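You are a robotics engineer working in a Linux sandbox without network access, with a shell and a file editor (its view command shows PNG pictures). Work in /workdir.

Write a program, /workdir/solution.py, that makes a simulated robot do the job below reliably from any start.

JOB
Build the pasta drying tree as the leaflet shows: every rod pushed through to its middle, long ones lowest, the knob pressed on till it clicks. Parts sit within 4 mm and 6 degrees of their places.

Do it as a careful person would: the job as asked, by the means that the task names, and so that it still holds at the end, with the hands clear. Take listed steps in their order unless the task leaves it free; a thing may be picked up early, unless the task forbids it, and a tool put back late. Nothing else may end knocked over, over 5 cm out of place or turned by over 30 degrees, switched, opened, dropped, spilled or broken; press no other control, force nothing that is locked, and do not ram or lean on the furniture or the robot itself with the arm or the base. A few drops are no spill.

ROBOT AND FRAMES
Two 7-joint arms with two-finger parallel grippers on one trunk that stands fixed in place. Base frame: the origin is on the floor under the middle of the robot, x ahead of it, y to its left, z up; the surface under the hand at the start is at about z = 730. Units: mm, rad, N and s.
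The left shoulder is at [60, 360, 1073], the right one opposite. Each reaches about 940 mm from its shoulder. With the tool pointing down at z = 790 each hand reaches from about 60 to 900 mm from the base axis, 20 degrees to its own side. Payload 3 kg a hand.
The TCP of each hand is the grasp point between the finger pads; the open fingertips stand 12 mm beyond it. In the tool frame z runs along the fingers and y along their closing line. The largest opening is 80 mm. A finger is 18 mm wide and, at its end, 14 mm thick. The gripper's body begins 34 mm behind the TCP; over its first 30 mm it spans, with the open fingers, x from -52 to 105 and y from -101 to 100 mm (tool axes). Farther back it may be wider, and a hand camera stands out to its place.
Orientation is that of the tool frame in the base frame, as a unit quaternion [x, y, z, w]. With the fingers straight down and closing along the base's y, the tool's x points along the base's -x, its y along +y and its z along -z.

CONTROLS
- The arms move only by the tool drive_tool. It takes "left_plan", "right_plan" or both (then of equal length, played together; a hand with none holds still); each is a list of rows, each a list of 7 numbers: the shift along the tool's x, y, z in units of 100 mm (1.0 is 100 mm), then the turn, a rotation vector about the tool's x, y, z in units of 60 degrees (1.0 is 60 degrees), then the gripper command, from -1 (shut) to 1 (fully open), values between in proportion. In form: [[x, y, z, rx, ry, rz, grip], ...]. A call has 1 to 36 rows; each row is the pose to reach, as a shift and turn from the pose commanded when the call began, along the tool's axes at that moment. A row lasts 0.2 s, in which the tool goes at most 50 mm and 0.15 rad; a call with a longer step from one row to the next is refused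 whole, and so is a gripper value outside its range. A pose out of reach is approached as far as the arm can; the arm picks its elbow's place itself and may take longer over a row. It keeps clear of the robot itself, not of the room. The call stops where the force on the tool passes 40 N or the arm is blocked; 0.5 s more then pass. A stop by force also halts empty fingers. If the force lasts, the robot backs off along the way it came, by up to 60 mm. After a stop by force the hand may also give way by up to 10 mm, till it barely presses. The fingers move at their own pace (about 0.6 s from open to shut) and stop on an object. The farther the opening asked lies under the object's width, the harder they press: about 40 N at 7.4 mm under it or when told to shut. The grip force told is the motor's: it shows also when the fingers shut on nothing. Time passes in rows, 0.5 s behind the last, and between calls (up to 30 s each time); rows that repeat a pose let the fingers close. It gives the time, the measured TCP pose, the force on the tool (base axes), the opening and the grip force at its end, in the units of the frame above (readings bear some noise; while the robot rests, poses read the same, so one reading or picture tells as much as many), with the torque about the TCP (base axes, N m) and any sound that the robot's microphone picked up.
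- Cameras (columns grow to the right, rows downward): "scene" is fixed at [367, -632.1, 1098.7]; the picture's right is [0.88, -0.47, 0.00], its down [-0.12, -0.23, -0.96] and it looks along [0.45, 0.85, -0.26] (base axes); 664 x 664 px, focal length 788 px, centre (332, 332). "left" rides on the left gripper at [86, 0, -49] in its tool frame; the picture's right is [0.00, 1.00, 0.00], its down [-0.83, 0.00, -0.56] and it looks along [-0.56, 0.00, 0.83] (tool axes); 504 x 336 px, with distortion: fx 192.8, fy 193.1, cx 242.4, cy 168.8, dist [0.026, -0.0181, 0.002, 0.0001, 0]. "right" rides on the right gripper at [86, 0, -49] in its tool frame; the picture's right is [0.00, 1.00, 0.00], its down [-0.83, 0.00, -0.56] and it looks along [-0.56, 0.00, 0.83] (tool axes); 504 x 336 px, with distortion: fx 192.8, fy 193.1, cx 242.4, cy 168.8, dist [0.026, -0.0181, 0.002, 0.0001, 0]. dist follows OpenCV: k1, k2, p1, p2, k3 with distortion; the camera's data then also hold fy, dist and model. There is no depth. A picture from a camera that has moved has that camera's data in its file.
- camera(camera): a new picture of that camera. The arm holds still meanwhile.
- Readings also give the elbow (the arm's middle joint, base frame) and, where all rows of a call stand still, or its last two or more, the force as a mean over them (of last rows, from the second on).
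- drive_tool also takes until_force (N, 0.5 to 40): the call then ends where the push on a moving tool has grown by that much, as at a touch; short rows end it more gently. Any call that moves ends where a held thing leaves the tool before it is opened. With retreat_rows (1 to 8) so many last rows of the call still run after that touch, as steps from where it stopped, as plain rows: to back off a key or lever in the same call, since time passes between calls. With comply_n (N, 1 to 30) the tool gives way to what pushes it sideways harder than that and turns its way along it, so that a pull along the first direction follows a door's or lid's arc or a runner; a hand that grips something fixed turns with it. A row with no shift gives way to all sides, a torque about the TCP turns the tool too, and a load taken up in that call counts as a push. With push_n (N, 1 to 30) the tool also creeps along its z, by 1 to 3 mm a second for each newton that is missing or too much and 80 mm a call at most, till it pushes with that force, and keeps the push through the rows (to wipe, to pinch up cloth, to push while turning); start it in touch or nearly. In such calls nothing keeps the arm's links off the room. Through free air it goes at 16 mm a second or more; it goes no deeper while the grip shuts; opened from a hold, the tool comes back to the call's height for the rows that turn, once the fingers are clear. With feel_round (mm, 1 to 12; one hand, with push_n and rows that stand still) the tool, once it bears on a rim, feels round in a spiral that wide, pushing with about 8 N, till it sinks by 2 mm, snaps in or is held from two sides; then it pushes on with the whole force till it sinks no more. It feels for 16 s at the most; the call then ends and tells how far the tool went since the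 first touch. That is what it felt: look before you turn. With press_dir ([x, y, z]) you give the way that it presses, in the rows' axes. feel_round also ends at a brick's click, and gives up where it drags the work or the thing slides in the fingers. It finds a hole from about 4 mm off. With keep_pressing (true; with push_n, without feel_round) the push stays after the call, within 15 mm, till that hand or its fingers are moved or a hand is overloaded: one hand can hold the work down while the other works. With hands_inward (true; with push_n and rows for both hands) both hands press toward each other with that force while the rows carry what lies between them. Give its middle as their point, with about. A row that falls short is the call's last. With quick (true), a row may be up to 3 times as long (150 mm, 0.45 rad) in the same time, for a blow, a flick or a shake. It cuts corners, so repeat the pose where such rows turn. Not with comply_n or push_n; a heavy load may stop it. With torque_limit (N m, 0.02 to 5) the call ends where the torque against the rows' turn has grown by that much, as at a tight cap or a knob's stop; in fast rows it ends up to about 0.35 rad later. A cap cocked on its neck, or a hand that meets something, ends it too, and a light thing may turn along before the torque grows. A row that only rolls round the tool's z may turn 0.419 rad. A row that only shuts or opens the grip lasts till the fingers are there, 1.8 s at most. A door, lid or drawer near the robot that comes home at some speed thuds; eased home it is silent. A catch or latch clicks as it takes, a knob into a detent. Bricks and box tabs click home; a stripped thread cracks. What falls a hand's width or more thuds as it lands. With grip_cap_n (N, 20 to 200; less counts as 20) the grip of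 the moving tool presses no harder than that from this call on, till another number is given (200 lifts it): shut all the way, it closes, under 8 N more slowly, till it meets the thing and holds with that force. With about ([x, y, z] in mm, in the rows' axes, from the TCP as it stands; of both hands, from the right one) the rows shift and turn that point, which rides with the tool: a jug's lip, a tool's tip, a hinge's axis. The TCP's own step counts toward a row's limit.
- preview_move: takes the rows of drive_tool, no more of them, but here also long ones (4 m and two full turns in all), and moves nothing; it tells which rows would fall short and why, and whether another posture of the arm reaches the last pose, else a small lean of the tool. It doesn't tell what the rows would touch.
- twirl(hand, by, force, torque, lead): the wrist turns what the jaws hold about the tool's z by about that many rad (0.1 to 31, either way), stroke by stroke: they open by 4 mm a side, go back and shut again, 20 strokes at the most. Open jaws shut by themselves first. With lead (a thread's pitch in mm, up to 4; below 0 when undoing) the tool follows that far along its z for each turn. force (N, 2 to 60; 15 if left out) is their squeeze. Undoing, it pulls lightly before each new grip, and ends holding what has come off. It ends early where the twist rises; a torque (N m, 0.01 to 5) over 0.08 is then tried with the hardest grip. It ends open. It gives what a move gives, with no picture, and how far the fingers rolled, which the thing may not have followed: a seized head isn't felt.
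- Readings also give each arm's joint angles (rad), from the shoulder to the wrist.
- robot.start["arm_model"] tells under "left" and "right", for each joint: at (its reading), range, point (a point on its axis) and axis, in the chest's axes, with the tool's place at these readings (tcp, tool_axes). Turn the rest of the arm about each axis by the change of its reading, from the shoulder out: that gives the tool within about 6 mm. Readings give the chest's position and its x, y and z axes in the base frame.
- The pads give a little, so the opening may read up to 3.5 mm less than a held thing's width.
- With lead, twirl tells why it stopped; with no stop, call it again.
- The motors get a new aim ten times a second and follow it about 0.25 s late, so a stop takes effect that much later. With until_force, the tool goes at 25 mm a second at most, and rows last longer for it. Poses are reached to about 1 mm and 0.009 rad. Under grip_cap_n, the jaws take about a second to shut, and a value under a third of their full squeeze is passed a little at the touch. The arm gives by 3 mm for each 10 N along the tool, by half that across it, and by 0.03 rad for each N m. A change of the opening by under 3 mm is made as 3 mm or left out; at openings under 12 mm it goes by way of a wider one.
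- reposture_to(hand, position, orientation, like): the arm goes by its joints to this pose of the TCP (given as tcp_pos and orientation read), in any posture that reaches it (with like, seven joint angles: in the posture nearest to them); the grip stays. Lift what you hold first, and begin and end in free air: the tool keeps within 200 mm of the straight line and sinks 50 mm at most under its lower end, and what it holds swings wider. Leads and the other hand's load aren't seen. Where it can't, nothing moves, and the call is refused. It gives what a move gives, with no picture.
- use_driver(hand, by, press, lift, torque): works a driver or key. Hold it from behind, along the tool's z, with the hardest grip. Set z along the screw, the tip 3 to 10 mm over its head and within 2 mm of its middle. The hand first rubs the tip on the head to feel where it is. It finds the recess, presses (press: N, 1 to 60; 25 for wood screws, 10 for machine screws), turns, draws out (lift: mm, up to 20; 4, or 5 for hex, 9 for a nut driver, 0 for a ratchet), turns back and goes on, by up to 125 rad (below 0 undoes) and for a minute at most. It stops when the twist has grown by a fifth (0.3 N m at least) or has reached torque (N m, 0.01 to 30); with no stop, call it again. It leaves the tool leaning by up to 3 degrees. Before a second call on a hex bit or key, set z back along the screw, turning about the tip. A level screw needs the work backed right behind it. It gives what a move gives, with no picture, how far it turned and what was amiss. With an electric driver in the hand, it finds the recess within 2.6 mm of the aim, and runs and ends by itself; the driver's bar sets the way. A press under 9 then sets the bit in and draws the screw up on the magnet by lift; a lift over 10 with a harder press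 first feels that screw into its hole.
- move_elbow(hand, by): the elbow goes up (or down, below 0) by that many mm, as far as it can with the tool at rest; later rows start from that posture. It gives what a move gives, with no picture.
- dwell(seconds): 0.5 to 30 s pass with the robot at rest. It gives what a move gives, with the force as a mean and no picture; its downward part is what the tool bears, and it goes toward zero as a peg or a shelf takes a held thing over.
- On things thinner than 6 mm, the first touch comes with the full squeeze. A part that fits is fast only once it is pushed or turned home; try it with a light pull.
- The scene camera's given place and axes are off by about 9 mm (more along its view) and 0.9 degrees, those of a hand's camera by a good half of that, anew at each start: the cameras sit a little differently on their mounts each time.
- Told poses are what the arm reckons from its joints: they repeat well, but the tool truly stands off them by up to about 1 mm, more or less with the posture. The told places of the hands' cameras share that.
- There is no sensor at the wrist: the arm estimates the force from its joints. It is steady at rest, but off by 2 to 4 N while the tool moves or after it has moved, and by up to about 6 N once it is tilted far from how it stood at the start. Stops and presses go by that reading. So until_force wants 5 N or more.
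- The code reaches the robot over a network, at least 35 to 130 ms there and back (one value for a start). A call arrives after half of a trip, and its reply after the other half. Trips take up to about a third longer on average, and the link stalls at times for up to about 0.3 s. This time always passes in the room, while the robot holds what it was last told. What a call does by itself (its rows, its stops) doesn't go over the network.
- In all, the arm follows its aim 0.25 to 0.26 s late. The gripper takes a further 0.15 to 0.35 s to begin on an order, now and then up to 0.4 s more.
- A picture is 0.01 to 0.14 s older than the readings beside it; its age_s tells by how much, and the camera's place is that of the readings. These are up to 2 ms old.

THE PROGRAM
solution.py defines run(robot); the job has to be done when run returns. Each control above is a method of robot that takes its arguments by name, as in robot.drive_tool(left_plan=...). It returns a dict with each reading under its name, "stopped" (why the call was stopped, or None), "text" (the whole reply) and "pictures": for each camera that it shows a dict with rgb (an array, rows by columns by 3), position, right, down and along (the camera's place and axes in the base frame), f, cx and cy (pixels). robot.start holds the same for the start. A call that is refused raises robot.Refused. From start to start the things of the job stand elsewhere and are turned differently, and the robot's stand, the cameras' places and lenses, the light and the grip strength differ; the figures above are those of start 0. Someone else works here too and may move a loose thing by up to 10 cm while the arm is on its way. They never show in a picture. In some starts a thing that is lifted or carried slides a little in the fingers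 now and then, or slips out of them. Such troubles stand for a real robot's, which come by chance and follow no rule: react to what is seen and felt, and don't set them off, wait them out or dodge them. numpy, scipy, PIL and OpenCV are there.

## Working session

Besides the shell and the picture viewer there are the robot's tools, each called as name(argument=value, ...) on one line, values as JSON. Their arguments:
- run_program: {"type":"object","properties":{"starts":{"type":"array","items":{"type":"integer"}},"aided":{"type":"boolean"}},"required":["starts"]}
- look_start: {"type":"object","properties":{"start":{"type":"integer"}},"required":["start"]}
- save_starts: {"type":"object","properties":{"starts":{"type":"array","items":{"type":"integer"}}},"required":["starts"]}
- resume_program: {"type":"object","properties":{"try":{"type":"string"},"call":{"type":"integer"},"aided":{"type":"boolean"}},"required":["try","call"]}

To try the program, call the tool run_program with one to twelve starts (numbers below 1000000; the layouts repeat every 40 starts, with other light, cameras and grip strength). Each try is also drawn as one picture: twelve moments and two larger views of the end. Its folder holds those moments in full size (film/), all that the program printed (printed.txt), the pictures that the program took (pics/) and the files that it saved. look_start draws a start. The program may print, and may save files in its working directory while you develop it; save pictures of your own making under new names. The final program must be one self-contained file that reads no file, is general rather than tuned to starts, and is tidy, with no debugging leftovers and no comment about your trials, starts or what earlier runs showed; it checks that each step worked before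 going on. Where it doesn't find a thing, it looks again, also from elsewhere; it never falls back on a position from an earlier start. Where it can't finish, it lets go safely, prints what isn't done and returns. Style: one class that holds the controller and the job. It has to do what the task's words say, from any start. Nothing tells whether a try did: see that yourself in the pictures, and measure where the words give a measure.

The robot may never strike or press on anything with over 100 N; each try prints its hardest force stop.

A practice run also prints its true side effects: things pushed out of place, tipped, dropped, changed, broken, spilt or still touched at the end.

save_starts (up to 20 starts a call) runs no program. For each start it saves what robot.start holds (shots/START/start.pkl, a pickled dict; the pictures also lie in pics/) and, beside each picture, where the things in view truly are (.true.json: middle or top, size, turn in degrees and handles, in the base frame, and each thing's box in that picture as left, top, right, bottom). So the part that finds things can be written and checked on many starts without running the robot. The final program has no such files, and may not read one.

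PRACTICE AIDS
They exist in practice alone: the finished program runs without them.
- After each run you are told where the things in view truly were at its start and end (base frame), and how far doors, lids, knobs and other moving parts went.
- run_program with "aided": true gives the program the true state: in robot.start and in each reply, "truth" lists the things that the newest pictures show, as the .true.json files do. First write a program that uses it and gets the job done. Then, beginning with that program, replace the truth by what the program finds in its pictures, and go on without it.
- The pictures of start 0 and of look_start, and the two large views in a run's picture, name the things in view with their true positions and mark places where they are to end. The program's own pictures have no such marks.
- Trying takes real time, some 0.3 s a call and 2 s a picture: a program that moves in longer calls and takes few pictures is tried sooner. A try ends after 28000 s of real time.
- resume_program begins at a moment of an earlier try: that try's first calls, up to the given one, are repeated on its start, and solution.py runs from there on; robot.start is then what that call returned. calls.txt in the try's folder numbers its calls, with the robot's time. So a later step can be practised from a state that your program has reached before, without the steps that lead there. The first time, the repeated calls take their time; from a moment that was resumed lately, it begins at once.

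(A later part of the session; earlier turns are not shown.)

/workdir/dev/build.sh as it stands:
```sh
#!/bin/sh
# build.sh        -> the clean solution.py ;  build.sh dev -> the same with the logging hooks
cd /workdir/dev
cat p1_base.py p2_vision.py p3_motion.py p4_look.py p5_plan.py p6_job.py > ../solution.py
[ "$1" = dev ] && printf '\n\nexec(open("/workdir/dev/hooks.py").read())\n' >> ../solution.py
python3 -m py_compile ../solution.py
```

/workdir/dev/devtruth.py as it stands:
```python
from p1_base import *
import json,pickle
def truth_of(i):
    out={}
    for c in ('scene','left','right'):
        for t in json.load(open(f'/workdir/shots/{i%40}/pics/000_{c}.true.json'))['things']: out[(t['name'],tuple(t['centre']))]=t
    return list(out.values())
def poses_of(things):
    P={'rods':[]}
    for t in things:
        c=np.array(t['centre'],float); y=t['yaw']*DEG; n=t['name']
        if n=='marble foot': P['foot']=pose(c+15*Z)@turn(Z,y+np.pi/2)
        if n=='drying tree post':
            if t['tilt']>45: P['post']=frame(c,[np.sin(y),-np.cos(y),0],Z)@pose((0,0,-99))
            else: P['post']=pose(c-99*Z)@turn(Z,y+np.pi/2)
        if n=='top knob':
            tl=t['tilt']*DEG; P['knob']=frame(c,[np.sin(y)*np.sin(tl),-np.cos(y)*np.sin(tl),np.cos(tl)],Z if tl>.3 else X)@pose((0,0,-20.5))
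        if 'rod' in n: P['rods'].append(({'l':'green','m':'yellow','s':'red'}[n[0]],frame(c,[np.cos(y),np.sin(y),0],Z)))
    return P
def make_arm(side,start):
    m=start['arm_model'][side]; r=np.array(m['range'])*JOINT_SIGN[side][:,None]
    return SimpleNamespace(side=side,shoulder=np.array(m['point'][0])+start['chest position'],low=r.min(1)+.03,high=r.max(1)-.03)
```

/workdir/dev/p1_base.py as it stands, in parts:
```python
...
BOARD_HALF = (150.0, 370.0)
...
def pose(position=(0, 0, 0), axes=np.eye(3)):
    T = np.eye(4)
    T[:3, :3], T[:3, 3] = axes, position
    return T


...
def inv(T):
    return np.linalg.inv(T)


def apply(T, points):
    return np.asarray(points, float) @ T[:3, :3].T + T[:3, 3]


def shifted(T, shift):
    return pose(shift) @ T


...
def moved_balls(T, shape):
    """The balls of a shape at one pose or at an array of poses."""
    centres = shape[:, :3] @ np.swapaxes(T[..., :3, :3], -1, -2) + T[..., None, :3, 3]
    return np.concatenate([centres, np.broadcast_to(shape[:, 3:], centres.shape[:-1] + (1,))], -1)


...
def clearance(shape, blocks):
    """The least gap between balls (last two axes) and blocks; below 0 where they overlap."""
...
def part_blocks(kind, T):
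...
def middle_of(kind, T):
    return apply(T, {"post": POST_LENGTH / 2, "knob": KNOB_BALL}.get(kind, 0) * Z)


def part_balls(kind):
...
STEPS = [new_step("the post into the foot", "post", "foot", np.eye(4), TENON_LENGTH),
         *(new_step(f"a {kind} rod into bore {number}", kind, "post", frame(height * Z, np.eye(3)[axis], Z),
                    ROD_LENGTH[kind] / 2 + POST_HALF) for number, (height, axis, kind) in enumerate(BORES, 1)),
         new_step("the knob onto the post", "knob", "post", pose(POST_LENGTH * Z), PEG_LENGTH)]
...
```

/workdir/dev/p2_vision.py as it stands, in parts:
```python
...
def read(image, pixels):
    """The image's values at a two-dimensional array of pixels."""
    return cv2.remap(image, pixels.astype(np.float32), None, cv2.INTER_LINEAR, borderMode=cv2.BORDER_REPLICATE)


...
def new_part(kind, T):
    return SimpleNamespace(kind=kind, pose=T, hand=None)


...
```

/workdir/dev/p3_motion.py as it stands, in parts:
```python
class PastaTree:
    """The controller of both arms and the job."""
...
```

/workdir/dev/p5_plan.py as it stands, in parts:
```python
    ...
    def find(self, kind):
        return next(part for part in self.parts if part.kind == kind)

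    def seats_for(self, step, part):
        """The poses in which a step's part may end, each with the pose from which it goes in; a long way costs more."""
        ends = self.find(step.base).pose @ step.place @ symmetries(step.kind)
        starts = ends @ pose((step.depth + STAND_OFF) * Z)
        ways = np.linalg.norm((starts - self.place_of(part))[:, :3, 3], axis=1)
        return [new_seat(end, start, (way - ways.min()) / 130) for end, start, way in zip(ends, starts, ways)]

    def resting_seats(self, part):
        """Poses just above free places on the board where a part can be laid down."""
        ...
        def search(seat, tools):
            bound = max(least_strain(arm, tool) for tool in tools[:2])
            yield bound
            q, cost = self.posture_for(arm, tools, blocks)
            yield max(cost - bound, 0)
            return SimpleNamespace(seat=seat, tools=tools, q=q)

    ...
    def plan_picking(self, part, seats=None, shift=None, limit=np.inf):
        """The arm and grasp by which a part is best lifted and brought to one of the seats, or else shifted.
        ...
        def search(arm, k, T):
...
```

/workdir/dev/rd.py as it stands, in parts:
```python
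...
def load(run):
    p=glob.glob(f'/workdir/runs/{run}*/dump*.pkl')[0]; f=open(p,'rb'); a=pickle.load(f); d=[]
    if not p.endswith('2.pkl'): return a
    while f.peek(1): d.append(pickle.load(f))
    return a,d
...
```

run_program(starts=[400,440,480,520,560,600,640,680], aided=true)

```text
start 400: the program ran to its end; ended at 81 s after 35 calls; force stops 0; side effects: pt post is still touched; picture: runs/051_start400/film.png
truly, at the start (base frame, mm): marble foot middle [757.0, 196.0, 757.0], turned -87.0 degrees; drying tree post middle [933.0, 276.0, 746.0], turned 157.0 degrees; long drying rod middle [772.0, -78.0, 759.0], turned 3.0 degrees; long drying rod middle [766.0, 42.0, 759.0], turned 3.0 degrees; medium drying rod middle [777.0, -158.0, 759.0], turned 3.0 degrees; medium drying rod middle [770.0, -38.0, 759.0], turned 3.0 degrees; short drying rod middle [768.0, 2.0, 759.0], turned 3.0 degrees; short drying rod middle [775.0, -118.0, 759.0], turned 3.0 degrees; top knob middle [692.0, 377.0, 757.0], turned 6.0 degrees; black work board middle [758.0, 186.0, 746.0], turned -87.0 degrees
truly, at the end (base frame, mm): marble foot middle [757.0, 196.0, 757.0], turned -87.0 degrees; drying tree post middle [944.0, 276.0, 795.0], turned -174.0 degrees; long drying rod middle [772.0, -78.0, 759.0], turned 3.0 degrees; long drying rod middle [766.0, 42.0, 759.0], turned 3.0 degrees; medium drying rod middle [777.0, -158.0, 759.0], turned 3.0 degrees; medium drying rod middle [770.0, -38.0, 759.0], turned 3.0 degrees; short drying rod middle [768.0, 2.0, 759.0], turned 3.0 degrees; short drying rod middle [775.0, -118.0, 759.0], turned 3.0 degrees; top knob middle [692.0, 377.0, 757.0], turned 6.0 degrees; black work board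 middle [758.0, 186.0, 746.0], turned -87.0 degrees; drying tree leaflet middle [1086.0, 82.0, 863.0], turned -92.0 degrees
lifted 32.9 12.430395723104056

start 440: the program ran to its end; ended at 76 s after 31 calls; force stops 0; side effects: pt post is still touched; picture: runs/051_start440/film.png
truly, at the start (base frame, mm): marble foot middle [757.0, 196.0, 757.0], turned -87.0 degrees; drying tree post middle [933.0, 276.0, 746.0], turned 157.0 degrees; long drying rod middle [772.0, -78.0, 759.0], turned 3.0 degrees; long drying rod middle [766.0, 42.0, 759.0], turned 3.0 degrees; medium drying rod middle [777.0, -158.0, 759.0], turned 3.0 degrees; medium drying rod middle [770.0, -38.0, 759.0], turned 3.0 degrees; short drying rod middle [768.0, 2.0, 759.0], turned 3.0 degrees; short drying rod middle [775.0, -118.0, 759.0], turned 3.0 degrees; top knob middle [692.0, 377.0, 757.0], turned 6.0 degrees; black work board middle [758.0, 186.0, 746.0], turned -87.0 degrees
truly, at the end (base frame, mm): marble foot middle [757.0, 196.0, 757.0], turned -87.0 degrees; drying tree post middle [942.0, 275.0, 748.0], turned -178.0 degrees; long drying rod middle [772.0, -78.0, 759.0], turned 3.0 degrees; long drying rod middle [766.0, 42.0, 759.0], turned 3.0 degrees; medium drying rod middle [777.0, -158.0, 759.0], turned 3.0 degrees; medium drying rod middle [770.0, -38.0, 759.0], turned 3.0 degrees; short drying rod middle [768.0, 2.0, 759.0], turned 3.0 degrees; short drying rod middle [775.0, -118.0, 759.0], turned 3.0 degrees; top knob middle [692.0, 377.0, 757.0], turned 6.0 degrees; black work board middle [758.0, 186.0, 746.0], turned -87.0 degrees; drying tree leaflet middle [1086.0, 82.0, 863.0], turned -92.0 degrees
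Setback: the fingers missed the post part; looking again.
MISS

start 480: the program ran to its end; ended at 77 s after 30 calls; force stops 0; side effects: pt post is still touched; picture: runs/051_start480/film.png
truly, at the start (base frame, mm): marble foot middle [757.0, 196.0, 757.0], turned -87.0 degrees; drying tree post middle [933.0, 276.0, 746.0], turned 157.0 degrees; long drying rod middle [772.0, -78.0, 759.0], turned 3.0 degrees; long drying rod middle [766.0, 42.0, 759.0], turned 3.0 degrees; medium drying rod middle [777.0, -158.0, 759.0], turned 3.0 degrees; medium drying rod middle [770.0, -38.0, 759.0], turned 3.0 degrees; short drying rod middle [768.0, 2.0, 759.0], turned 3.0 degrees; short drying rod middle [775.0, -118.0, 759.0], turned 3.0 degrees; top knob middle [692.0, 377.0, 757.0], turned 6.0 degrees
truly, at the end (base frame, mm): marble foot middle [757.0, 196.0, 757.0], turned -87.0 degrees; drying tree post middle [940.0, 276.0, 747.0], turned -178.0 degrees; long drying rod middle [772.0, -78.0, 759.0], turned 3.0 degrees; long drying rod middle [766.0, 42.0, 759.0], turned 3.0 degrees; medium drying rod middle [777.0, -158.0, 759.0], turned 3.0 degrees; medium drying rod middle [770.0, -38.0, 759.0], turned 3.0 degrees; short drying rod middle [768.0, 2.0, 759.0], turned 3.0 degrees; short drying rod middle [775.0, -118.0, 759.0], turned 3.0 degrees; top knob middle [692.0, 377.0, 757.0], turned 6.0 degrees; black work board middle [758.0, 186.0, 746.0], turned -87.0 degrees; drying tree leaflet middle [1086.0, 82.0, 863.0], turned -92.0 degrees
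Setback: the fingers missed the post part; looking again.
MISS

start 520: the program ran to its end; ended at 79 s after 31 calls; force stops 0; side effects: pt post is still touched; picture: runs/051_start520/film.png
truly, at the start (base frame, mm): marble foot middle [757.0, 196.0, 757.0], turned -87.0 degrees; drying tree post middle [933.0, 276.0, 746.0], turned 157.0 degrees; long drying rod middle [772.0, -78.0, 759.0], turned 3.0 degrees; long drying rod middle [766.0, 42.0, 759.0], turned 3.0 degrees; medium drying rod middle [777.0, -158.0, 759.0], turned 3.0 degrees; medium drying rod middle [770.0, -38.0, 759.0], turned 3.0 degrees; short drying rod middle [768.0, 2.0, 759.0], turned 3.0 degrees; short drying rod middle [775.0, -118.0, 759.0], turned 3.0 degrees; top knob middle [692.0, 377.0, 757.0], turned 6.0 degrees; black work board middle [758.0, 186.0, 746.0], turned -87.0 degrees
truly, at the end (base frame, mm): marble foot middle [757.0, 196.0, 757.0], turned -87.0 degrees; drying tree post middle [941.0, 275.0, 748.0], turned -178.0 degrees; long drying rod middle [772.0, -78.0, 759.0], turned 3.0 degrees; long drying rod middle [766.0, 42.0, 759.0], turned 3.0 degrees; medium drying rod middle [777.0, -158.0, 759.0], turned 3.0 degrees; medium drying rod middle [770.0, -38.0, 759.0], turned 3.0 degrees; short drying rod middle [768.0, 2.0, 759.0], turned 3.0 degrees; short drying rod middle [775.0, -118.0, 759.0], turned 3.0 degrees; top knob middle [692.0, 377.0, 757.0], turned 6.0 degrees; black work board middle [758.0, 186.0, 746.0], turned -87.0 degrees; drying tree leaflet middle [1086.0, 82.0, 863.0], turned -92.0 degrees
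Setback: the fingers missed the post part; looking again.
MISS

start 560: the program ran to its end; ended at 79 s after 32 calls; force stops 0; side effects: pt post is still touched; picture: runs/051_start560/film.png
truly, at the start (base frame, mm): marble foot middle [757.0, 196.0, 757.0], turned -87.0 degrees; drying tree post middle [933.0, 276.0, 746.0], turned 157.0 degrees; long drying rod middle [772.0, -78.0, 759.0], turned 3.0 degrees; long drying rod middle [766.0, 42.0, 759.0], turned 3.0 degrees; medium drying rod middle [777.0, -158.0, 759.0], turned 3.0 degrees; medium drying rod middle [770.0, -38.0, 759.0], turned 3.0 degrees; short drying rod middle [768.0, 2.0, 759.0], turned 3.0 degrees; short drying rod middle [775.0, -118.0, 759.0], turned 3.0 degrees; top knob middle [692.0, 377.0, 757.0], turned 6.0 degrees; black work board middle [758.0, 186.0, 746.0], turned -87.0 degrees
truly, at the end (base frame, mm): marble foot middle [757.0, 196.0, 757.0], turned -87.0 degrees; drying tree post middle [941.0, 275.0, 748.0], turned -178.0 degrees; long drying rod middle [772.0, -78.0, 759.0], turned 3.0 degrees; long drying rod middle [766.0, 42.0, 759.0], turned 3.0 degrees; medium drying rod middle [777.0, -158.0, 759.0], turned 3.0 degrees; medium drying rod middle [770.0, -38.0, 759.0], turned 3.0 degrees; short drying rod middle [768.0, 2.0, 759.0], turned 3.0 degrees; short drying rod middle [775.0, -118.0, 759.0], turned 3.0 degrees; top knob middle [692.0, 377.0, 757.0], turned 6.0 degrees; black work board middle [758.0, 186.0, 746.0], turned -87.0 degrees; drying tree leaflet middle [1086.0, 82.0, 863.0], turned -92.0 degrees
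Setback: the fingers missed the post part; looking again.
MISS

start 600: the program ran to its end; ended at 71 s after 28 calls; force stops 0; side effects: none; picture: runs/051_start600/film.png
truly, at the start (base frame, mm): marble foot middle [757.0, 196.0, 757.0], turned -87.0 degrees; drying tree post middle [933.0, 276.0, 746.0], turned 157.0 degrees; long drying rod middle [772.0, -78.0, 759.0], turned 3.0 degrees; long drying rod middle [766.0, 42.0, 759.0], turned 3.0 degrees; medium drying rod middle [777.0, -158.0, 759.0], turned 3.0 degrees; medium drying rod middle [770.0, -38.0, 759.0], turned 3.0 degrees; short drying rod middle [768.0, 2.0, 759.0], turned 3.0 degrees; short drying rod middle [775.0, -118.0, 759.0], turned 3.0 degrees; top knob middle [692.0, 377.0, 757.0], turned 6.0 degrees; black work board middle [758.0, 186.0, 746.0], turned -87.0 degrees
truly, at the end (base frame, mm): marble foot middle [757.0, 196.0, 757.0], turned -87.0 degrees; drying tree post middle [957.0, 257.0, 746.0], turned 78.0 degrees; long drying rod middle [772.0, -78.0, 759.0], turned 3.0 degrees; long drying rod middle [766.0, 42.0, 759.0], turned 3.0 degrees; medium drying rod middle [777.0, -158.0, 759.0], turned 3.0 degrees; medium drying rod middle [770.0, -38.0, 759.0], turned 3.0 degrees; short drying rod middle [768.0, 2.0, 759.0], turned 3.0 degrees; short drying rod middle [775.0, -118.0, 759.0], turned 3.0 degrees; top knob middle [692.0, 377.0, 757.0], turned 6.0 degrees; black work board middle [758.0, 186.0, 746.0], turned -87.0 degrees; drying tree leaflet middle [1086.0, 82.0, 863.0], turned -92.0 degrees
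Setback: the post part has been moved; looking again.
MISS

start 640: the program ran to its end; ended at 83 s after 35 calls; force stops 0; side effects: pt post is still touched; picture: runs/051_start640/film.png
truly, at the start (base frame, mm): marble foot middle [757.0, 196.0, 757.0], turned -87.0 degrees; drying tree post middle [933.0, 276.0, 746.0], turned 157.0 degrees; long drying rod middle [772.0, -78.0, 759.0], turned 3.0 degrees; long drying rod middle [766.0, 42.0, 759.0], turned 3.0 degrees; medium drying rod middle [777.0, -158.0, 759.0], turned 3.0 degrees; medium drying rod middle [770.0, -38.0, 759.0], turned 3.0 degrees; short drying rod middle [768.0, 2.0, 759.0], turned 3.0 degrees; short drying rod middle [775.0, -118.0, 759.0], turned 3.0 degrees; top knob middle [692.0, 377.0, 757.0], turned 6.0 degrees; black work board middle [758.0, 186.0, 746.0], turned -87.0 degrees
truly, at the end (base frame, mm): marble foot middle [757.0, 196.0, 757.0], turned -87.0 degrees; drying tree post middle [947.0, 277.0, 790.0], turned -164.0 degrees; long drying rod middle [772.0, -78.0, 759.0], turned 3.0 degrees; long drying rod middle [766.0, 42.0, 759.0], turned 3.0 degrees; medium drying rod middle [777.0, -158.0, 759.0], turned 3.0 degrees; medium drying rod middle [770.0, -38.0, 759.0], turned 3.0 degrees; short drying rod middle [768.0, 2.0, 759.0], turned 3.0 degrees; short drying rod middle [775.0, -118.0, 759.0], turned 3.0 degrees; top knob middle [692.0, 377.0, 757.0], turned 6.0 degrees; black work board middle [758.0, 186.0, 746.0], turned -87.0 degrees; drying tree leaflet middle [1086.0, 82.0, 863.0], turned -92.0 degrees
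lifted 31.7 12.430395723104056

start 680: the program ran to its end; ended at 79 s after 35 calls; force stops 0; side effects: pt post is still touched; picture: runs/051_start680/film.png
truly, at the start (base frame, mm): marble foot middle [757.0, 196.0, 757.0], turned -87.0 degrees; drying tree post middle [933.0, 276.0, 746.0], turned 157.0 degrees; long drying rod middle [772.0, -78.0, 759.0], turned 3.0 degrees; long drying rod middle [766.0, 42.0, 759.0], turned 3.0 degrees; medium drying rod middle [777.0, -158.0, 759.0], turned 3.0 degrees; medium drying rod middle [770.0, -38.0, 759.0], turned 3.0 degrees; short drying rod middle [768.0, 2.0, 759.0], turned 3.0 degrees; short drying rod middle [775.0, -118.0, 759.0], turned 3.0 degrees; top knob middle [692.0, 377.0, 757.0], turned 6.0 degrees; black work board middle [758.0, 186.0, 746.0], turned -87.0 degrees
truly, at the end (base frame, mm): marble foot middle [757.0, 196.0, 757.0], turned -87.0 degrees; drying tree post middle [948.0, 278.0, 790.0], turned -164.0 degrees; long drying rod middle [772.0, -78.0, 759.0], turned 3.0 degrees; long drying rod middle [766.0, 42.0, 759.0], turned 3.0 degrees; medium drying rod middle [777.0, -158.0, 759.0], turned 3.0 degrees; medium drying rod middle [770.0, -38.0, 759.0], turned 3.0 degrees; short drying rod middle [768.0, 2.0, 759.0], turned 3.0 degrees; short drying rod middle [775.0, -118.0, 759.0], turned 3.0 degrees; top knob middle [692.0, 377.0, 757.0], turned 6.0 degrees; black work board middle [758.0, 186.0, 746.0], turned -87.0 degrees; drying tree leaflet middle [1086.0, 82.0, 863.0], turned -92.0 degrees
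lifted 32.2 14.081753747795414
```

```bash
cd /workdir; for k in 400 440 480 520 560 640 680; do echo == $k; tail -n +4 runs/051_start$k/log.txt | cut -c1-200; done; ls runs/051_start440/film; cd dev; python3 - <<'E'
import cv2,glob
ims=[cv2.resize(cv2.imread(sorted(glob.glob(f'/workdir/runs/051_start{k}/film/*.png'))[-1])[300:520,0:300],None,fx=2.5,fy=2.5,interpolation=cv2.INTER_CUBIC) for k in (440,520)]
cv2.imwrite('v/m.png',cv2.hconcat(ims))
E
```

```text
== 400
  32.3 plan post NONE 3s
  32.3 plan post left at40 tilt-0 cam+1 lean-29 op44 c25.2 3s at [933.5 335.  759.5]
  70.2  refit#8 post  s=0.41 n=544 moved [-0.7  0.2 -0. ] [-0. -0. -0.]
  73.8  refit#9 post  s=0.41 n=479 moved [0.2 0.2 0.1] [ 0.1  0.  -0. ]
  79.2  took w 34.5 err [ 0.6 -0.4  5.3]
  80.8  refit#10 post held s=0.39 n=420 moved [ 0.9 -3.9 -0.1] [ 2.6 -0.3 -3.3]
  80.8 LIFTED 32.9
  80.8 maxrss 247
== 440
  30.4 plan post NONE 3s
  30.4 plan post left at40 tilt-0 cam+1 lean-30 op44 c25.3 3s at [933.5 335.7 759.7]
  67.7  refit#8 post  s=0.39 n=498 moved [-0.3  0.1  0.4] [-0. -0. -0.]
  71.0  refit#9 post  s=0.39 n=448 moved [-0.5 -0.   0.1] [-0.   0.1 -0.2]
  76.2 maxrss 248
== 480
  27.5 plan post NONE 3s
  27.5 plan post left at40 tilt-0 cam+1 lean-30 op43 c35.8 3s at [934.1 335.2 762.4]
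  68.3  refit#8 post  s=0.38 n=516 moved [-1.9  0.1  0.7] [-0.9 -0.4 -0.2]
  72.1  refit#9 post  s=0.37 n=475 moved [-0.3  0.1  0.6] [ 0.   0.1 -0.2]
  77.4 maxrss 245
== 520
  30.1 plan post NONE 3s
  30.1 plan post left at40 tilt-0 cam+1 lean-30 op44 c25.3 3s at [934.1 335.2 759.7]
  70.2  refit#8 post  s=0.38 n=429 moved [-1.8  0.   0.2] [ 0.2 -0.1  0.4]
  73.5  refit#9 post  s=0.36 n=366 moved [ 0.1 -0.2 -0.1] [0.3 0.2 0.1]
  78.6 maxrss 247
== 560
  29.4 plan post NONE 4s
  29.4 plan post left at62 tilt-0 cam+1 lean-30 op44 c24.8 3s at [933.9 314.  759.7]
  70.3  refit#8 post  s=0.40 n=479 moved [ 0.5 -0.1  0.7] [-0.2 -0.3  0.2]
  73.8  refit#9 post  s=0.40 n=376 moved [-1.6  0.3  0.3] [ 0.1  0.1 -0.3]
  79.0 maxrss 245
== 640
  30.6 plan post NONE 4s
  30.6 plan post left at40 tilt-0 cam+1 lean-30 op44 c26.4 4s at [935.  334.8 759.7]
  71.2  refit#8 post  s=0.40 n=533 moved [-1.3  0.4  0.4] [-0.1 -0.2  0. ]
  75.0  refit#9 post  s=0.38 n=494 moved [-0.8 -0.5 -0. ] [-0.2  0.2 -0. ]
  80.6  took w 32.8 err [ 0.1 -0.2  8.8]
  82.2  refit#10 post held s=0.46 n=440 moved [-1.  -4.4  1.6] [ 6.4  0.3 -3.1]
  82.2 LIFTED 31.7
  82.2 maxrss 245
== 680
  29.1 plan post NONE 3s
  29.1 plan post left at18 tilt-0 cam+1 lean-29 op44 c26.8 3s at [934.1 357.2 759.4]
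  66.8  refit#8 post  s=0.37 n=504 moved [-1.6  0.2 -0.2] [-0.3 -0.2  0.1]
  70.6  refit#9 post  s=0.37 n=469 moved [-0.2  0.   0.1] [0.  0.1 0. ]
  76.0  took w 34.4 err [-0.8  0.1  6.3]
  78.1  refit#10 post held s=0.45 n=383 moved [-0.8 -7.6 -0.8] [ 6.1  0.7 -1.5]
  78.1 LIFTED 32.2
  78.1 maxrss 245
00_0s.png
01_6s.png
02_13s.png
03_19s.png
04_25s.png
05_30s.png
06_62s.png
07_68s.png
08_68s.png
09_71s.png
10_76s.png
11_76s.png
```

View /workdir/runs/051_start440/film.png

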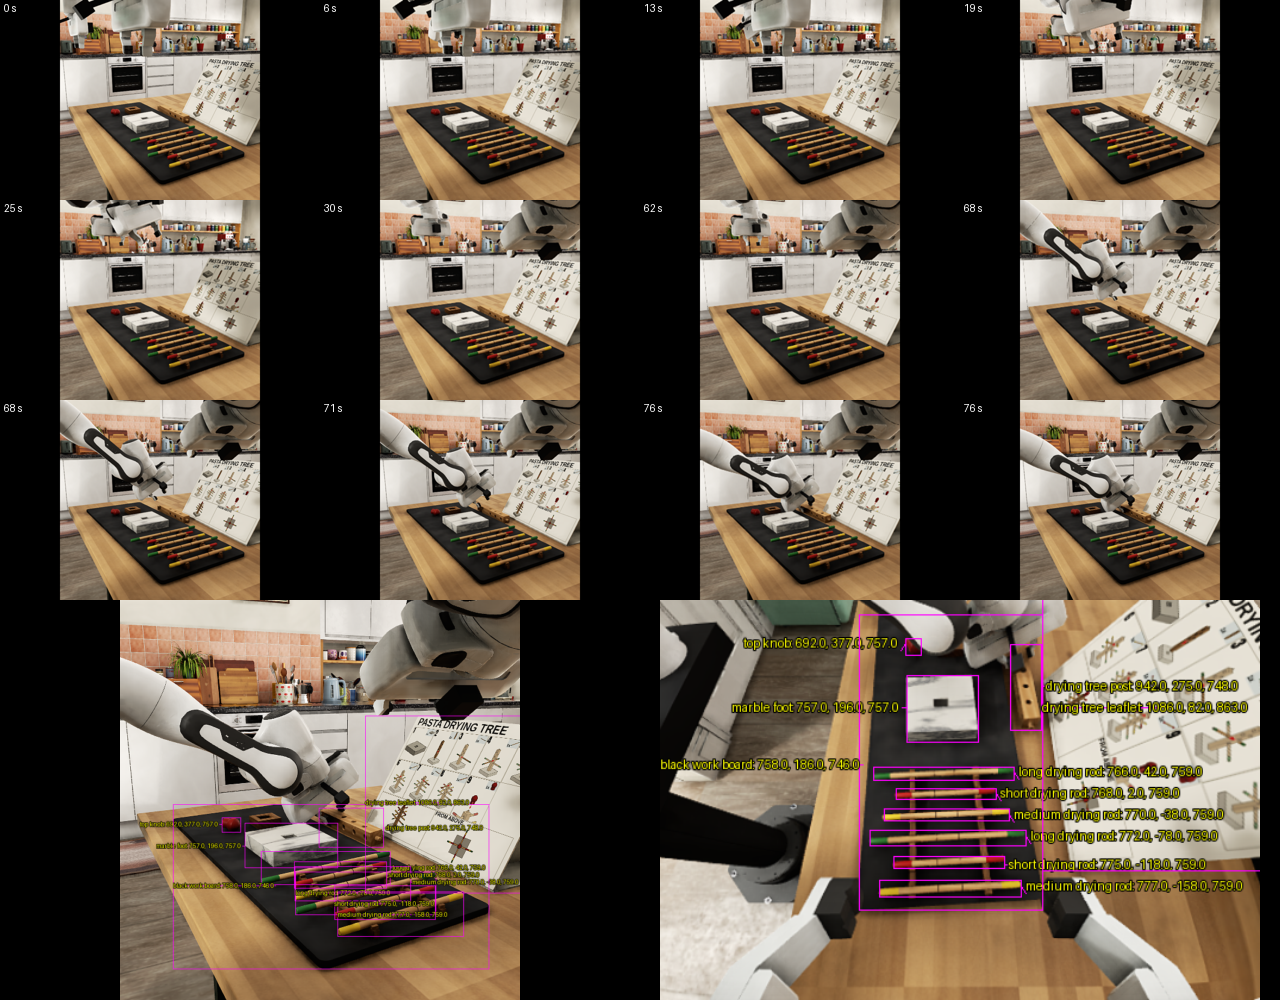

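```bash
cd /workdir; tail -3 runs/051_start440/calls.txt; tail -2 runs/051_start480/calls.txt; cat > solution.py <<'E'
import numpy as np
from scipy.spatial.transform import Rotation
def run(robot):
    r=robot.start
    def show(r): print(r['left_tcp_pos'],r['left_gripper_width'],r['left_finger_force'],r['left_wrist_force'],r['stopped'])
    show(r)
    R=Rotation.from_quat(r['left_orientation']).as_matrix()
    for d in (6,6,40):
        up=R.T@np.array([0,0,d/100])
        r=robot.drive_tool(left_plan=[[*(up*k/4),0,0,0,-1] for k in (1,2,3,4)]); show(r)
E
```

```text
29 71.2 s camera
30 74.4 s drive_tool
31 76.2 s drive_tool
29 76.0 s drive_tool
30 77.4 s drive_tool
```

resume_program(try="051_start440", call=31, aided=true)

```text
start 440: the program ran to its end; ended at 81 s after 3 calls; force stops 0; side effects: pt post is still touched; picture: runs/052_start440/film.png
truly, at the start (base frame, mm): marble foot middle [757.0, 196.0, 757.0], turned -87.0 degrees; drying tree post middle [933.0, 276.0, 746.0], turned 157.0 degrees; long drying rod middle [772.0, -78.0, 759.0], turned 3.0 degrees; long drying rod middle [766.0, 42.0, 759.0], turned 3.0 degrees; medium drying rod middle [777.0, -158.0, 759.0], turned 3.0 degrees; medium drying rod middle [770.0, -38.0, 759.0], turned 3.0 degrees; short drying rod middle [768.0, 2.0, 759.0], turned 3.0 degrees; short drying rod middle [775.0, -118.0, 759.0], turned 3.0 degrees; top knob middle [692.0, 377.0, 757.0], turned 6.0 degrees; black work board middle [758.0, 186.0, 746.0], turned -87.0 degrees
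truly, at the end (base frame, mm): marble foot middle [757.0, 196.0, 757.0], turned -87.0 degrees; drying tree post middle [945.0, 276.0, 789.0], turned -163.0 degrees; long drying rod middle [772.0, -78.0, 759.0], turned 3.0 degrees; long drying rod middle [766.0, 42.0, 759.0], turned 3.0 degrees; medium drying rod middle [777.0, -158.0, 759.0], turned 3.0 degrees; medium drying rod middle [770.0, -38.0, 759.0], turned 3.0 degrees; short drying rod middle [768.0, 2.0, 759.0], turned 3.0 degrees; short drying rod middle [775.0, -118.0, 759.0], turned 3.0 degrees; top knob middle [692.0, 377.0, 757.0], turned 6.0 degrees; black work board middle [758.0, 186.0, 746.0], turned -87.0 degrees; drying tree leaflet middle [1086.0, 82.0, 863.0], turned -92.0 degrees
[933.6, 335.7, 764.6] 35.2 22.8 [0.3, -0.6, 4.1] None
[932.9, 335.3, 766.1] 34.5 20.0 [0.6, -2.4, -0.2] None
[932.9, 335.0, 771.6] 33.6 18.8 [1.6, -1.9, -1.5] None
[932.7, 335.4, 812.1] 33.1 22.0 [0.7, -3.2, -3.5] None
```

resume_program(try="051_start480", call=30, aided=true)

```text
start 480: the program ran to its end; ended at 82 s after 3 calls; force stops 0; side effects: none; picture: runs/053_start480/film.png
truly, at the start (base frame, mm): marble foot middle [757.0, 196.0, 757.0], turned -87.0 degrees; drying tree post middle [933.0, 276.0, 746.0], turned 157.0 degrees; long drying rod middle [772.0, -78.0, 759.0], turned 3.0 degrees; long drying rod middle [766.0, 42.0, 759.0], turned 3.0 degrees; medium drying rod middle [777.0, -158.0, 759.0], turned 3.0 degrees; medium drying rod middle [770.0, -38.0, 759.0], turned 3.0 degrees; short drying rod middle [768.0, 2.0, 759.0], turned 3.0 degrees; short drying rod middle [775.0, -118.0, 759.0], turned 3.0 degrees; top knob middle [692.0, 377.0,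 757.0], turned 6.0 degrees
truly, at the end (base frame, mm): marble foot middle [757.0, 196.0, 757.0], turned -87.0 degrees; drying tree post middle [958.0, 276.0, 746.0], turned 91.0 degrees; long drying rod middle [772.0, -78.0, 759.0], turned 3.0 degrees; long drying rod middle [766.0, 42.0, 759.0], turned 3.0 degrees; medium drying rod middle [777.0, -158.0, 759.0], turned 3.0 degrees; medium drying rod middle [770.0, -38.0, 759.0], turned 3.0 degrees; short drying rod middle [768.0, 2.0, 759.0], turned 3.0 degrees; short drying rod middle [775.0, -118.0, 759.0], turned 3.0 degrees; top knob middle [692.0, 377.0, 757.0], turned 6.0 degrees; black work board middle [758.0, 186.0, 746.0], turned -87.0 degrees; drying tree leaflet middle [1086.0, 82.0, 863.0], turned -92.0 degrees
[932.5, 334.4, 765.9] 35.2 22.1 [0.8, 0.9, 3.6] None
[931.8, 333.8, 771.2] 0.0 15.3 [-0.2, 0.1, 1.5] stopped in row 4 (left hand): the held thing left the tool; the commanded pose is now the measured one
[931.7, 334.0, 777.1] 0.0 15.6 [-0.4, 0.4, 0.2] None
[931.7, 334.1, 816.6] 0.0 15.3 [1.2, 1.1, 0.0] None
```

resume_program(try="050_start360", call=31, aided=true)

```text
start 360: the program ran to its end; ended at 83 s after 3 calls; force stops 0; side effects: none; picture: runs/054_start360/film.png
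truly, at the start (base frame, mm): marble foot middle [757.0, 196.0, 757.0], turned -87.0 degrees; drying tree post middle [933.0, 276.0, 746.0], turned 157.0 degrees; long drying rod middle [772.0, -78.0, 759.0], turned 3.0 degrees; long drying rod middle [766.0, 42.0, 759.0], turned 3.0 degrees; medium drying rod middle [777.0, -158.0, 759.0], turned 3.0 degrees; medium drying rod middle [770.0, -38.0, 759.0], turned 3.0 degrees; short drying rod middle [768.0, 2.0, 759.0], turned 3.0 degrees; short drying rod middle [775.0, -118.0, 759.0], turned 3.0 degrees; top knob middle [692.0, 377.0, 757.0], turned 6.0 degrees; black work board middle [758.0, 186.0, 746.0], turned -87.0 degrees
truly, at the end (base frame, mm): marble foot middle [757.0, 196.0, 757.0], turned -87.0 degrees; drying tree post middle [959.0, 276.0, 746.0], turned 90.0 degrees; long drying rod middle [772.0, -78.0, 759.0], turned 3.0 degrees; long drying rod middle [766.0, 42.0, 759.0], turned 3.0 degrees; medium drying rod middle [777.0, -158.0, 759.0], turned 3.0 degrees; medium drying rod middle [770.0, -38.0, 759.0], turned 3.0 degrees; short drying rod middle [768.0, 2.0, 759.0], turned 3.0 degrees; short drying rod middle [775.0, -118.0, 759.0], turned 3.0 degrees; top knob middle [692.0, 377.0, 757.0], turned 6.0 degrees; black work board middle [758.0, 186.0, 746.0], turned -87.0 degrees; drying tree leaflet middle [1086.0, 82.0, 863.0], turned -92.0 degrees
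[935.6, 310.7, 772.1] 0.0 19.0 [-1.6, -1.3, 12.1] None
[933.6, 311.3, 771.0] 0.0 18.8 [0.5, -2.0, 3.0] None
[932.7, 311.0, 775.0] 0.0 18.5 [-0.3, 0.0, -1.1] None
[933.3, 310.1, 814.3] 0.0 19.2 [-0.7, -1.1, -0.7] None
```

```bash
cd /workdir/dev; cat t8.py | head -40; cat lay.py | head -40; cat > t57.py <<'E'
import glob,re,ast,numpy as np
for f in sorted(glob.glob('/workdir/runs/0[2-4]*/log.txt')):
    L=open(f).read().split('\n'); prev=None; why=None
    for l in L:
        if 'SETBACK' in l: why=l
        if 'SURVEY' in l:
            P=ast.literal_eval(re.search(r'\[\(.*\)\]',l).group(0))
            if prev and why and 'has been moved' in why:
                k=why.split('the ')[1].split()[0]
                a=[p[1:] for p in prev if p[0]==k]; b=[p[1:] for p in P if p[0]==k]
                if k in('post','knob') and a and b: print(f.split('/')[3],k,a[0],'->',b[0],np.subtract(b[0],a[0]),'foot',P[0][1:3])
                else: print(f.split('/')[3],k,[x for x in b if x[2]<800],'foot',P[0][1:3])
            prev=P; why=None
E
python3 t57.py
```

```text
import sys,pickle,time,glob; sys.path.insert(0,'/workdir/dev')
exec(''.join(open(f'/workdir/dev/{f}.py').read() for f in ('p1_base','p2_vision','p3_motion','p4_look','p5_plan')))
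from devtruth import truth_of
np.set_printoptions(precision=2,suppress=True,linewidth=200)
def world(i):
    start=pickle.load(open(f'/workdir/shots/{i}/start.pkl','rb'))
    s=PastaTree(SimpleNamespace(start=start)); d=glob.glob(f'/workdir/runs/01[78]_start{40+i}')
    if d: s.parts=[new_part(k,T) for k,T in pickle.load(open(d[0]+'/survey.pkl','rb'))[2]]; return s
    th=truth_of(i); P={}
    for t in th:
        c=np.array(t['centre'],float); y=t['yaw']*DEG; n=t['name']
        if n=='marble foot': F=pose(c+15*Z)@turn(Z,y+np.pi/2); s.parts=[new_part('board',F@pose((0,-10,-30))),new_part('foot',F),new_part('leaflet',F@pose((225,-50,-42)))]+s.parts
        if n=='drying tree post': s.parts.append(new_part('post',frame(c,[np.sin(y),-np.cos(y),0],Z)@pose((0,0,-99)) if t['tilt']>45 else pose(c-99*Z)@turn(Z,y)))
        if n=='top knob': s.parts.append(new_part('knob',frame(c,[np.cos(y),np.sin(y),-.085],Z)@pose((0,0,-20.5))))
        if 'rod' in n: s.parts.append(new_part({'l':'green','m':'yellow','s':'red'}[n[0]],frame(c,[np.cos(y),np.sin(y),0],Z)))
    return s
def describe(p):
    G=p.grasp.pose; t=p.tools[1]
    return f"{p.arm.side[0]} at{G[2,3]:.0f} tilt{np.degrees(np.arcsin(-G[2,2])):.0f} cam{np.sign(G[2,0]):+.0f} lean{np.degrees(np.arcsin(t[2,1])):.0f} back{-(G[:3,2]@(G[:3,3]*(1,1,0)))/(1-G[2,2]**2):.0f} q4 {follow(p.arm,p.q,PastaTree.straight(*p.tools[:2]))[-1][3]:.2f}"
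if __name__=='__main__':
  which=[int(x) for x in sys.argv[2].split(',')]
  for i in eval(sys.argv[1]):
    s=world(i); used=[]; out=[]
    for n,step in enumerate(STEPS):
        c=[p for p in s.parts if p.kind==step.kind and not among(p,used)]
        if not c: out.append('missing'); break
        part=c[0]; used.append(part)
        if n in which:
            t=time.time(); seats=s.seats_for(step,part); plan,cost=s.plan_picking(part,seats)
            if plan is None or cost>9:
                t1=time.time()-t; rs=s.resting_seats(part); t2=time.time()-t; p2,c2=s.plan_picking(part,rs)
                out.append(f'{n}: RELOC {p2 and describe(p2)} c{c2:.1f} {t1:.0f}/{t2:.0f}/{time.time()-t:.0f}s')
            if plan is None: pass
            else:
                pl,c2=s.plan_placing(plan.arm,plan.grasp.pose,plan.grasp.opening,seats,s.obstacles(plan.arm,(part,s.other(plan.arm))))
                z=pl.tools[1][:3,2]
                out.append(f'{n}: {describe(plan)} >az{np.degrees(np.arctan2(z[1],z[0])):.0f} dn{np.degrees(np.arcsin(-z[2])):.0f} c{cost:.1f}/{c2:.1f} {time.time()-t:.0f}s')
        part.pose=s.find(step.base).pose@step.place
    print(i,' | '.join(out),flush=True)
from devtruth import *
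W=np.zeros((5*330,8*250,3),np.uint8)+90
for i in range(40):
    th=truth_of(i); im=np.zeros((330,250,3),np.uint8)+np.uint8([120,160,190])
    px=lambda p:(int((p[0]-480)/3),int((720-p[1])/3.3*1.0))
    seen=set()
    for t in sorted(th,key=lambda t:'board' not in t['name']):
        c=np.array(t['centre'][:2]); y=t['yaw']*DEG; s=t['size']; n=t['name']
        if 'post' in n and t['tilt']>45: s=[32,246]
        u=np.array([np.cos(y),np.sin(y)]); v=np.array([-u[1],u[0]])
        pts=np.array([px(c+a*u*s[0]/2+b*v*s[1]/2) for a,b in((1,1),(1,-1),(-1,-1),(-1,1))])
        col=(20,20,20) if 'board' in n else (0,0,255) if 'knob' in n else (0,200,255) if 'post' in n or 'rod' in n else (255,255,255)
        cv2.fillPoly(im,[pts],col)
        if 'post' in n and t['tilt']>45: cv2.circle(im,px(c-v*123),3,(255,0,0),-1)
        if 'leaf' in n and n not in seen: print(i,t['centre'],t['size'],t['yaw'],t['tilt'],t['foot_top_z'],end=' | ')
        if 'post' in n and n not in seen: print(i,'post',t['centre'],t['yaw'],t['tilt'],end=' | ')
        seen.add(n)
    print([n for n in seen if not any(k in n for k in('rod','post','knob','foot','board','leaf'))])
    cv2.ellipse(im,px((60,360)),(int(790/3),int(790/3.3)),0,0,360,(0,255,0),1)
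    cv2.putText(im,str(i),(5,20),0,.7,(0,0,0),2); im[-1]=0; im[:,-1]=0
    W[i//8*330:i//8*330+330,i%8*250:i%8*250+250]=im
cv2.imwrite('v/lay.png',W)
022_start76 knob (610, 178, 759) -> (610, 177, 759) [ 0 -1  0] foot (726, 212)
022_start76 knob (610, 177, 759) -> (609, 177, 758) [-1  0 -1] foot (726, 212)
025_start54 knob (680, 134, 757) -> (703, 77, 756) [ 23 -57  -1] foot (785, 131)
029_start122 knob (749, 310, 757) -> (701, 386, 758) [-48  76   1] foot (789, 138)
029_start151 post (853, 96, 758) -> (850, 167, 758) [-3 71  0] foot (744, 68)
033_start125 post (731, 366, 759) -> (794, 368, 759) [63  2  0] foot (754, 46)
033_start127 post (771, 245, 758) -> (678, 209, 758) [-93 -36   0] foot (707, 108)
035_start213 post (853, 413, 758) -> (828, 437, 758) [-25  24   0] foot (760, 182)
039_start234 green [(709, 44, 755)] foot (720, 186)
040_start264 red [(779, -148, 759)] foot (738, 11)
040_start265 post (723, 37, 758) -> (783, -8, 759) [ 60 -45   1] foot (758, 181)
040_start265 knob (759, 179, 1002) -> (757, 181, 1004) [-2  2  2] foot (757, 182)
041_start271 post (852, 96, 758) -> (853, 188, 758) [ 1 92  0] foot (743, 69)
041_start273 green [(714, -20, 775)] foot (729, 105)
044_start282 knob (750, 309, 757) -> (808, 249, 758) [ 58 -60   1] foot (789, 136)
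047_start331 post (870, 211, 759) -> (852, 159, 759) [-18 -52   0] foot (742, 146)
049_start354 green [(692, 60, 748)] foot (720, 185)
049_start356 knob (683, 161, 787) -> (600, 472, 758) [-83 311 -29] foot (727, 210)
049_start359 post (821, 211, 758) -> (771, 169, 759) [-50 -42   1] foot (730, 75)
049_start359 green [(692, -44, 774)] foot (731, 101)
```

```bash
cd /workdir/dev; cat > t58.py <<'E'
import glob,pickle,re
db={}
for f in sorted(glob.glob('/workdir/runs/0[3-5]*/dump2.pkl'),reverse=True):
    k=int(re.search(r'start(\d+)',f).group(1))%40
    if k in db: continue
    h=open(f,'rb'); pickle.load(h)
    try:
        for n in range(9): pics,st=pickle.load(h)
    except EOFError: continue
    if len(st['parts'])==11 and not any(p[2] for p in st['parts']): db[k]=[(p[0],p[1]) for p in st['parts']]
print(sorted(db)); pickle.dump(db,open('v/layouts.pkl','wb'))
E
python3 t58.py; cat > t59.py <<'E'
from rd import *
db=pickle.load(open('v/layouts.pkl','rb'))
def world(i):
    s=PastaTree(SimpleNamespace(start=pickle.load(open(f'/workdir/shots/{i}/start.pkl','rb')))); s.parts=[new_part(k,T.copy()) for k,T in db[i]]
    s.near_edge=s.parts[0].pose[0,3]-150; return s
def moves(s,part,rng,n):
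    T0=part.pose; b=s.find('board').pose; out=[]
    blocks=[x for p in s.parts if p is not part for x in part_blocks(p.kind,p.pose)]
    on=middle_of(part.kind,T0)[2]>752
    for _ in range(300):
        a=rng.uniform(0,2*np.pi); T=shifted(T0,rng.uniform(30,100)*np.array((np.cos(a),np.sin(a),0)))
        sh=moved_balls(T,part_balls(part.kind)); m=apply(inv(b),middle_of(part.kind,T))
        if on and (abs(m[:2])>np.subtract(BOARD_HALF,10)).any(): continue
        if clearance(sh,blocks[1:] if on else blocks)<4: continue
        out.append(T)
        if len(out)==n: break
    return out
if __name__=='__main__':
  for i in eval(sys.argv[1]):
    if i not in db: continue
    s=world(i); post=s.find('post'); rng=np.random.default_rng(i); res=[]
    if abs(post.pose[2,2])>.5: continue
    for T in moves(s,post,rng,6):
        post.pose=T; p,c=s.plan_picking(post,s.seats_for(STEPS[0],post),limit=20); tag=''
        if p is None: p,c=s.plan_picking(post,s.resting_seats(post)); tag='o'
        res.append(f'{tag}{c:.0f}'+(f'@{middle_of("post",T)[:2].round()}' if c>20 else ''))
    print(i,middle_of('post',db[i][[k for k,_ in db[i]].index('post')][1]).round(),*res,flush=True)
E
(OMP_NUM_THREADS=1 python3 t59.py "range(0,40,2)" > v/a.txt & OMP_NUM_THREADS=1 python3 t59.py "range(1,40,2)" > v/b.txt; wait); sort -n v/a.txt v/b.txt
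```

```text
Traceback (most recent call last):
  File "/workdir/dev/t58.py", line 6, in <module>
    h=open(f,'rb'); pickle.load(h)
                    ~~~~~~~~~~~^^^
EOFError: Ran out of input
Traceback (most recent call last):
  File "/workdir/dev/t59.py", line 2, in <module>
    db=pickle.load(open('v/layouts.pkl','rb'))
                   ~~~~^^^^^^^^^^^^^^^^^^^^^^
FileNotFoundError: [Errno 2] No such file or directory: 'v/layouts.pkl'
Traceback (most recent call last):
  File "/workdir/dev/t59.py", line 2, in <module>
    db=pickle.load(open('v/layouts.pkl','rb'))
                   ~~~~^^^^^^^^^^^^^^^^^^^^^^
FileNotFoundError: [Errno 2] No such file or directory: 'v/layouts.pkl'
```

```bash
cd /workdir/dev; sed -i "s/h=open(f,'rb'); pickle.load(h)/h=open(f,'rb')/; s/range(9): pics,st=pickle.load(h)/range(10): st=pickle.load(h)/; s/    if len(st\['parts'\])/    st=st[1]\n    if len(st['parts'])/" t58.py; python3 t58.py; (OMP_NUM_THREADS=1 python3 t59.py "range(0,40,2)" > v/a.txt & OMP_NUM_THREADS=1 python3 t59.py "range(1,40,2)" > v/b.txt; wait); sort -n v/a.txt v/b.txt
```

```text
[0, 1, 2, 3, 4, 6, 7, 9, 10, 11, 12, 13, 14, 15, 16, 17, 18, 19, 20, 21, 22, 23, 24, 25, 26, 27, 28, 29, 30, 31, 32, 33, 34, 35, 36, 37, 38, 39]
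0 [935. 270. 746.] oinf@[965. 278.] oinf@[971. 184.] oinf@[947. 242.] oinf@[955. 245.] oinf@[973. 277.] oinf@[945. 343.]
1 [775. 495. 759.] 3 3 3 3 3 3
2 [807. 481. 758.] 2 2 2 2 2 2
4 [878. 198. 759.] 19 6 5 5 14 5
6 [798. 432. 758.] 5 3 4 7 2 2
7 [777. 246. 759.] 3 2 2 3 4 4
9 [853. 235. 759.] 2 6 2 3 6 5
10 [903. 290. 759.] 17 12 8 8 9 11
11 [869. 205. 759.] 6 9 5 5 7 4
12 [884. 110. 758.] 6 10 5 7 7 11
13 [856. 407. 758.] 7 4 7 8 6 6
14 [892. 202. 758.] o19 16 10 8 11 11
15 [901. 348. 758.] 9 14 11 7 7 15
16 [803. 367. 758.] 2 3 2 2 2 2
17 [811. 185. 758.] 3 4 3 2 4 3
18 [797. 307. 758.] 2 2 3 2 2 2
19 [909. 254. 758.] 9 7 6 10 14 12
20 [767. 234. 759.] 2 2 2 2 2 2
21 [855. 272. 758.] 8 7 5 7 10 10
22 [786. 441. 758.] 2 2 2 2 2 2
23 [866. 155. 758.] 10 8 8 9 11 10
24 [820. 132. 758.] 8 7 6 4 o5 4
25 [805. 235. 759.] 2 4 4 3 4 3
26 [830. 325. 758.] 4 2 2 2 2 4
27 [785. 287. 759.] 2 4 3 2 2 2
28 [860. 328. 759.] 5 2 2 3 2 3
29 [812. 353. 758.] 2 2 5 2 2 2
30 [853. 113. 758.] 13 5 5 4 12 4
31 [853.  90. 758.] o11 7 8 7 7 8
32 [804. 328. 759.] 2 2 2 2 2 2
33 [833. 229. 758.] 4 2 2 2 2 2
34 [776. 506. 759.] 3 3 4 4 4 3
35 [877. 385. 759.] 7 10 9 7 6 9
36 [725. 566. 759.] 3 2 2 2 3 2
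37 [854. 153. 758.] 5 5 5 4 6 6
38 [774. 345. 759.] 3 2 2 2 2 2
39 [827. 211. 758.] 4 6 10 4 6 4
```

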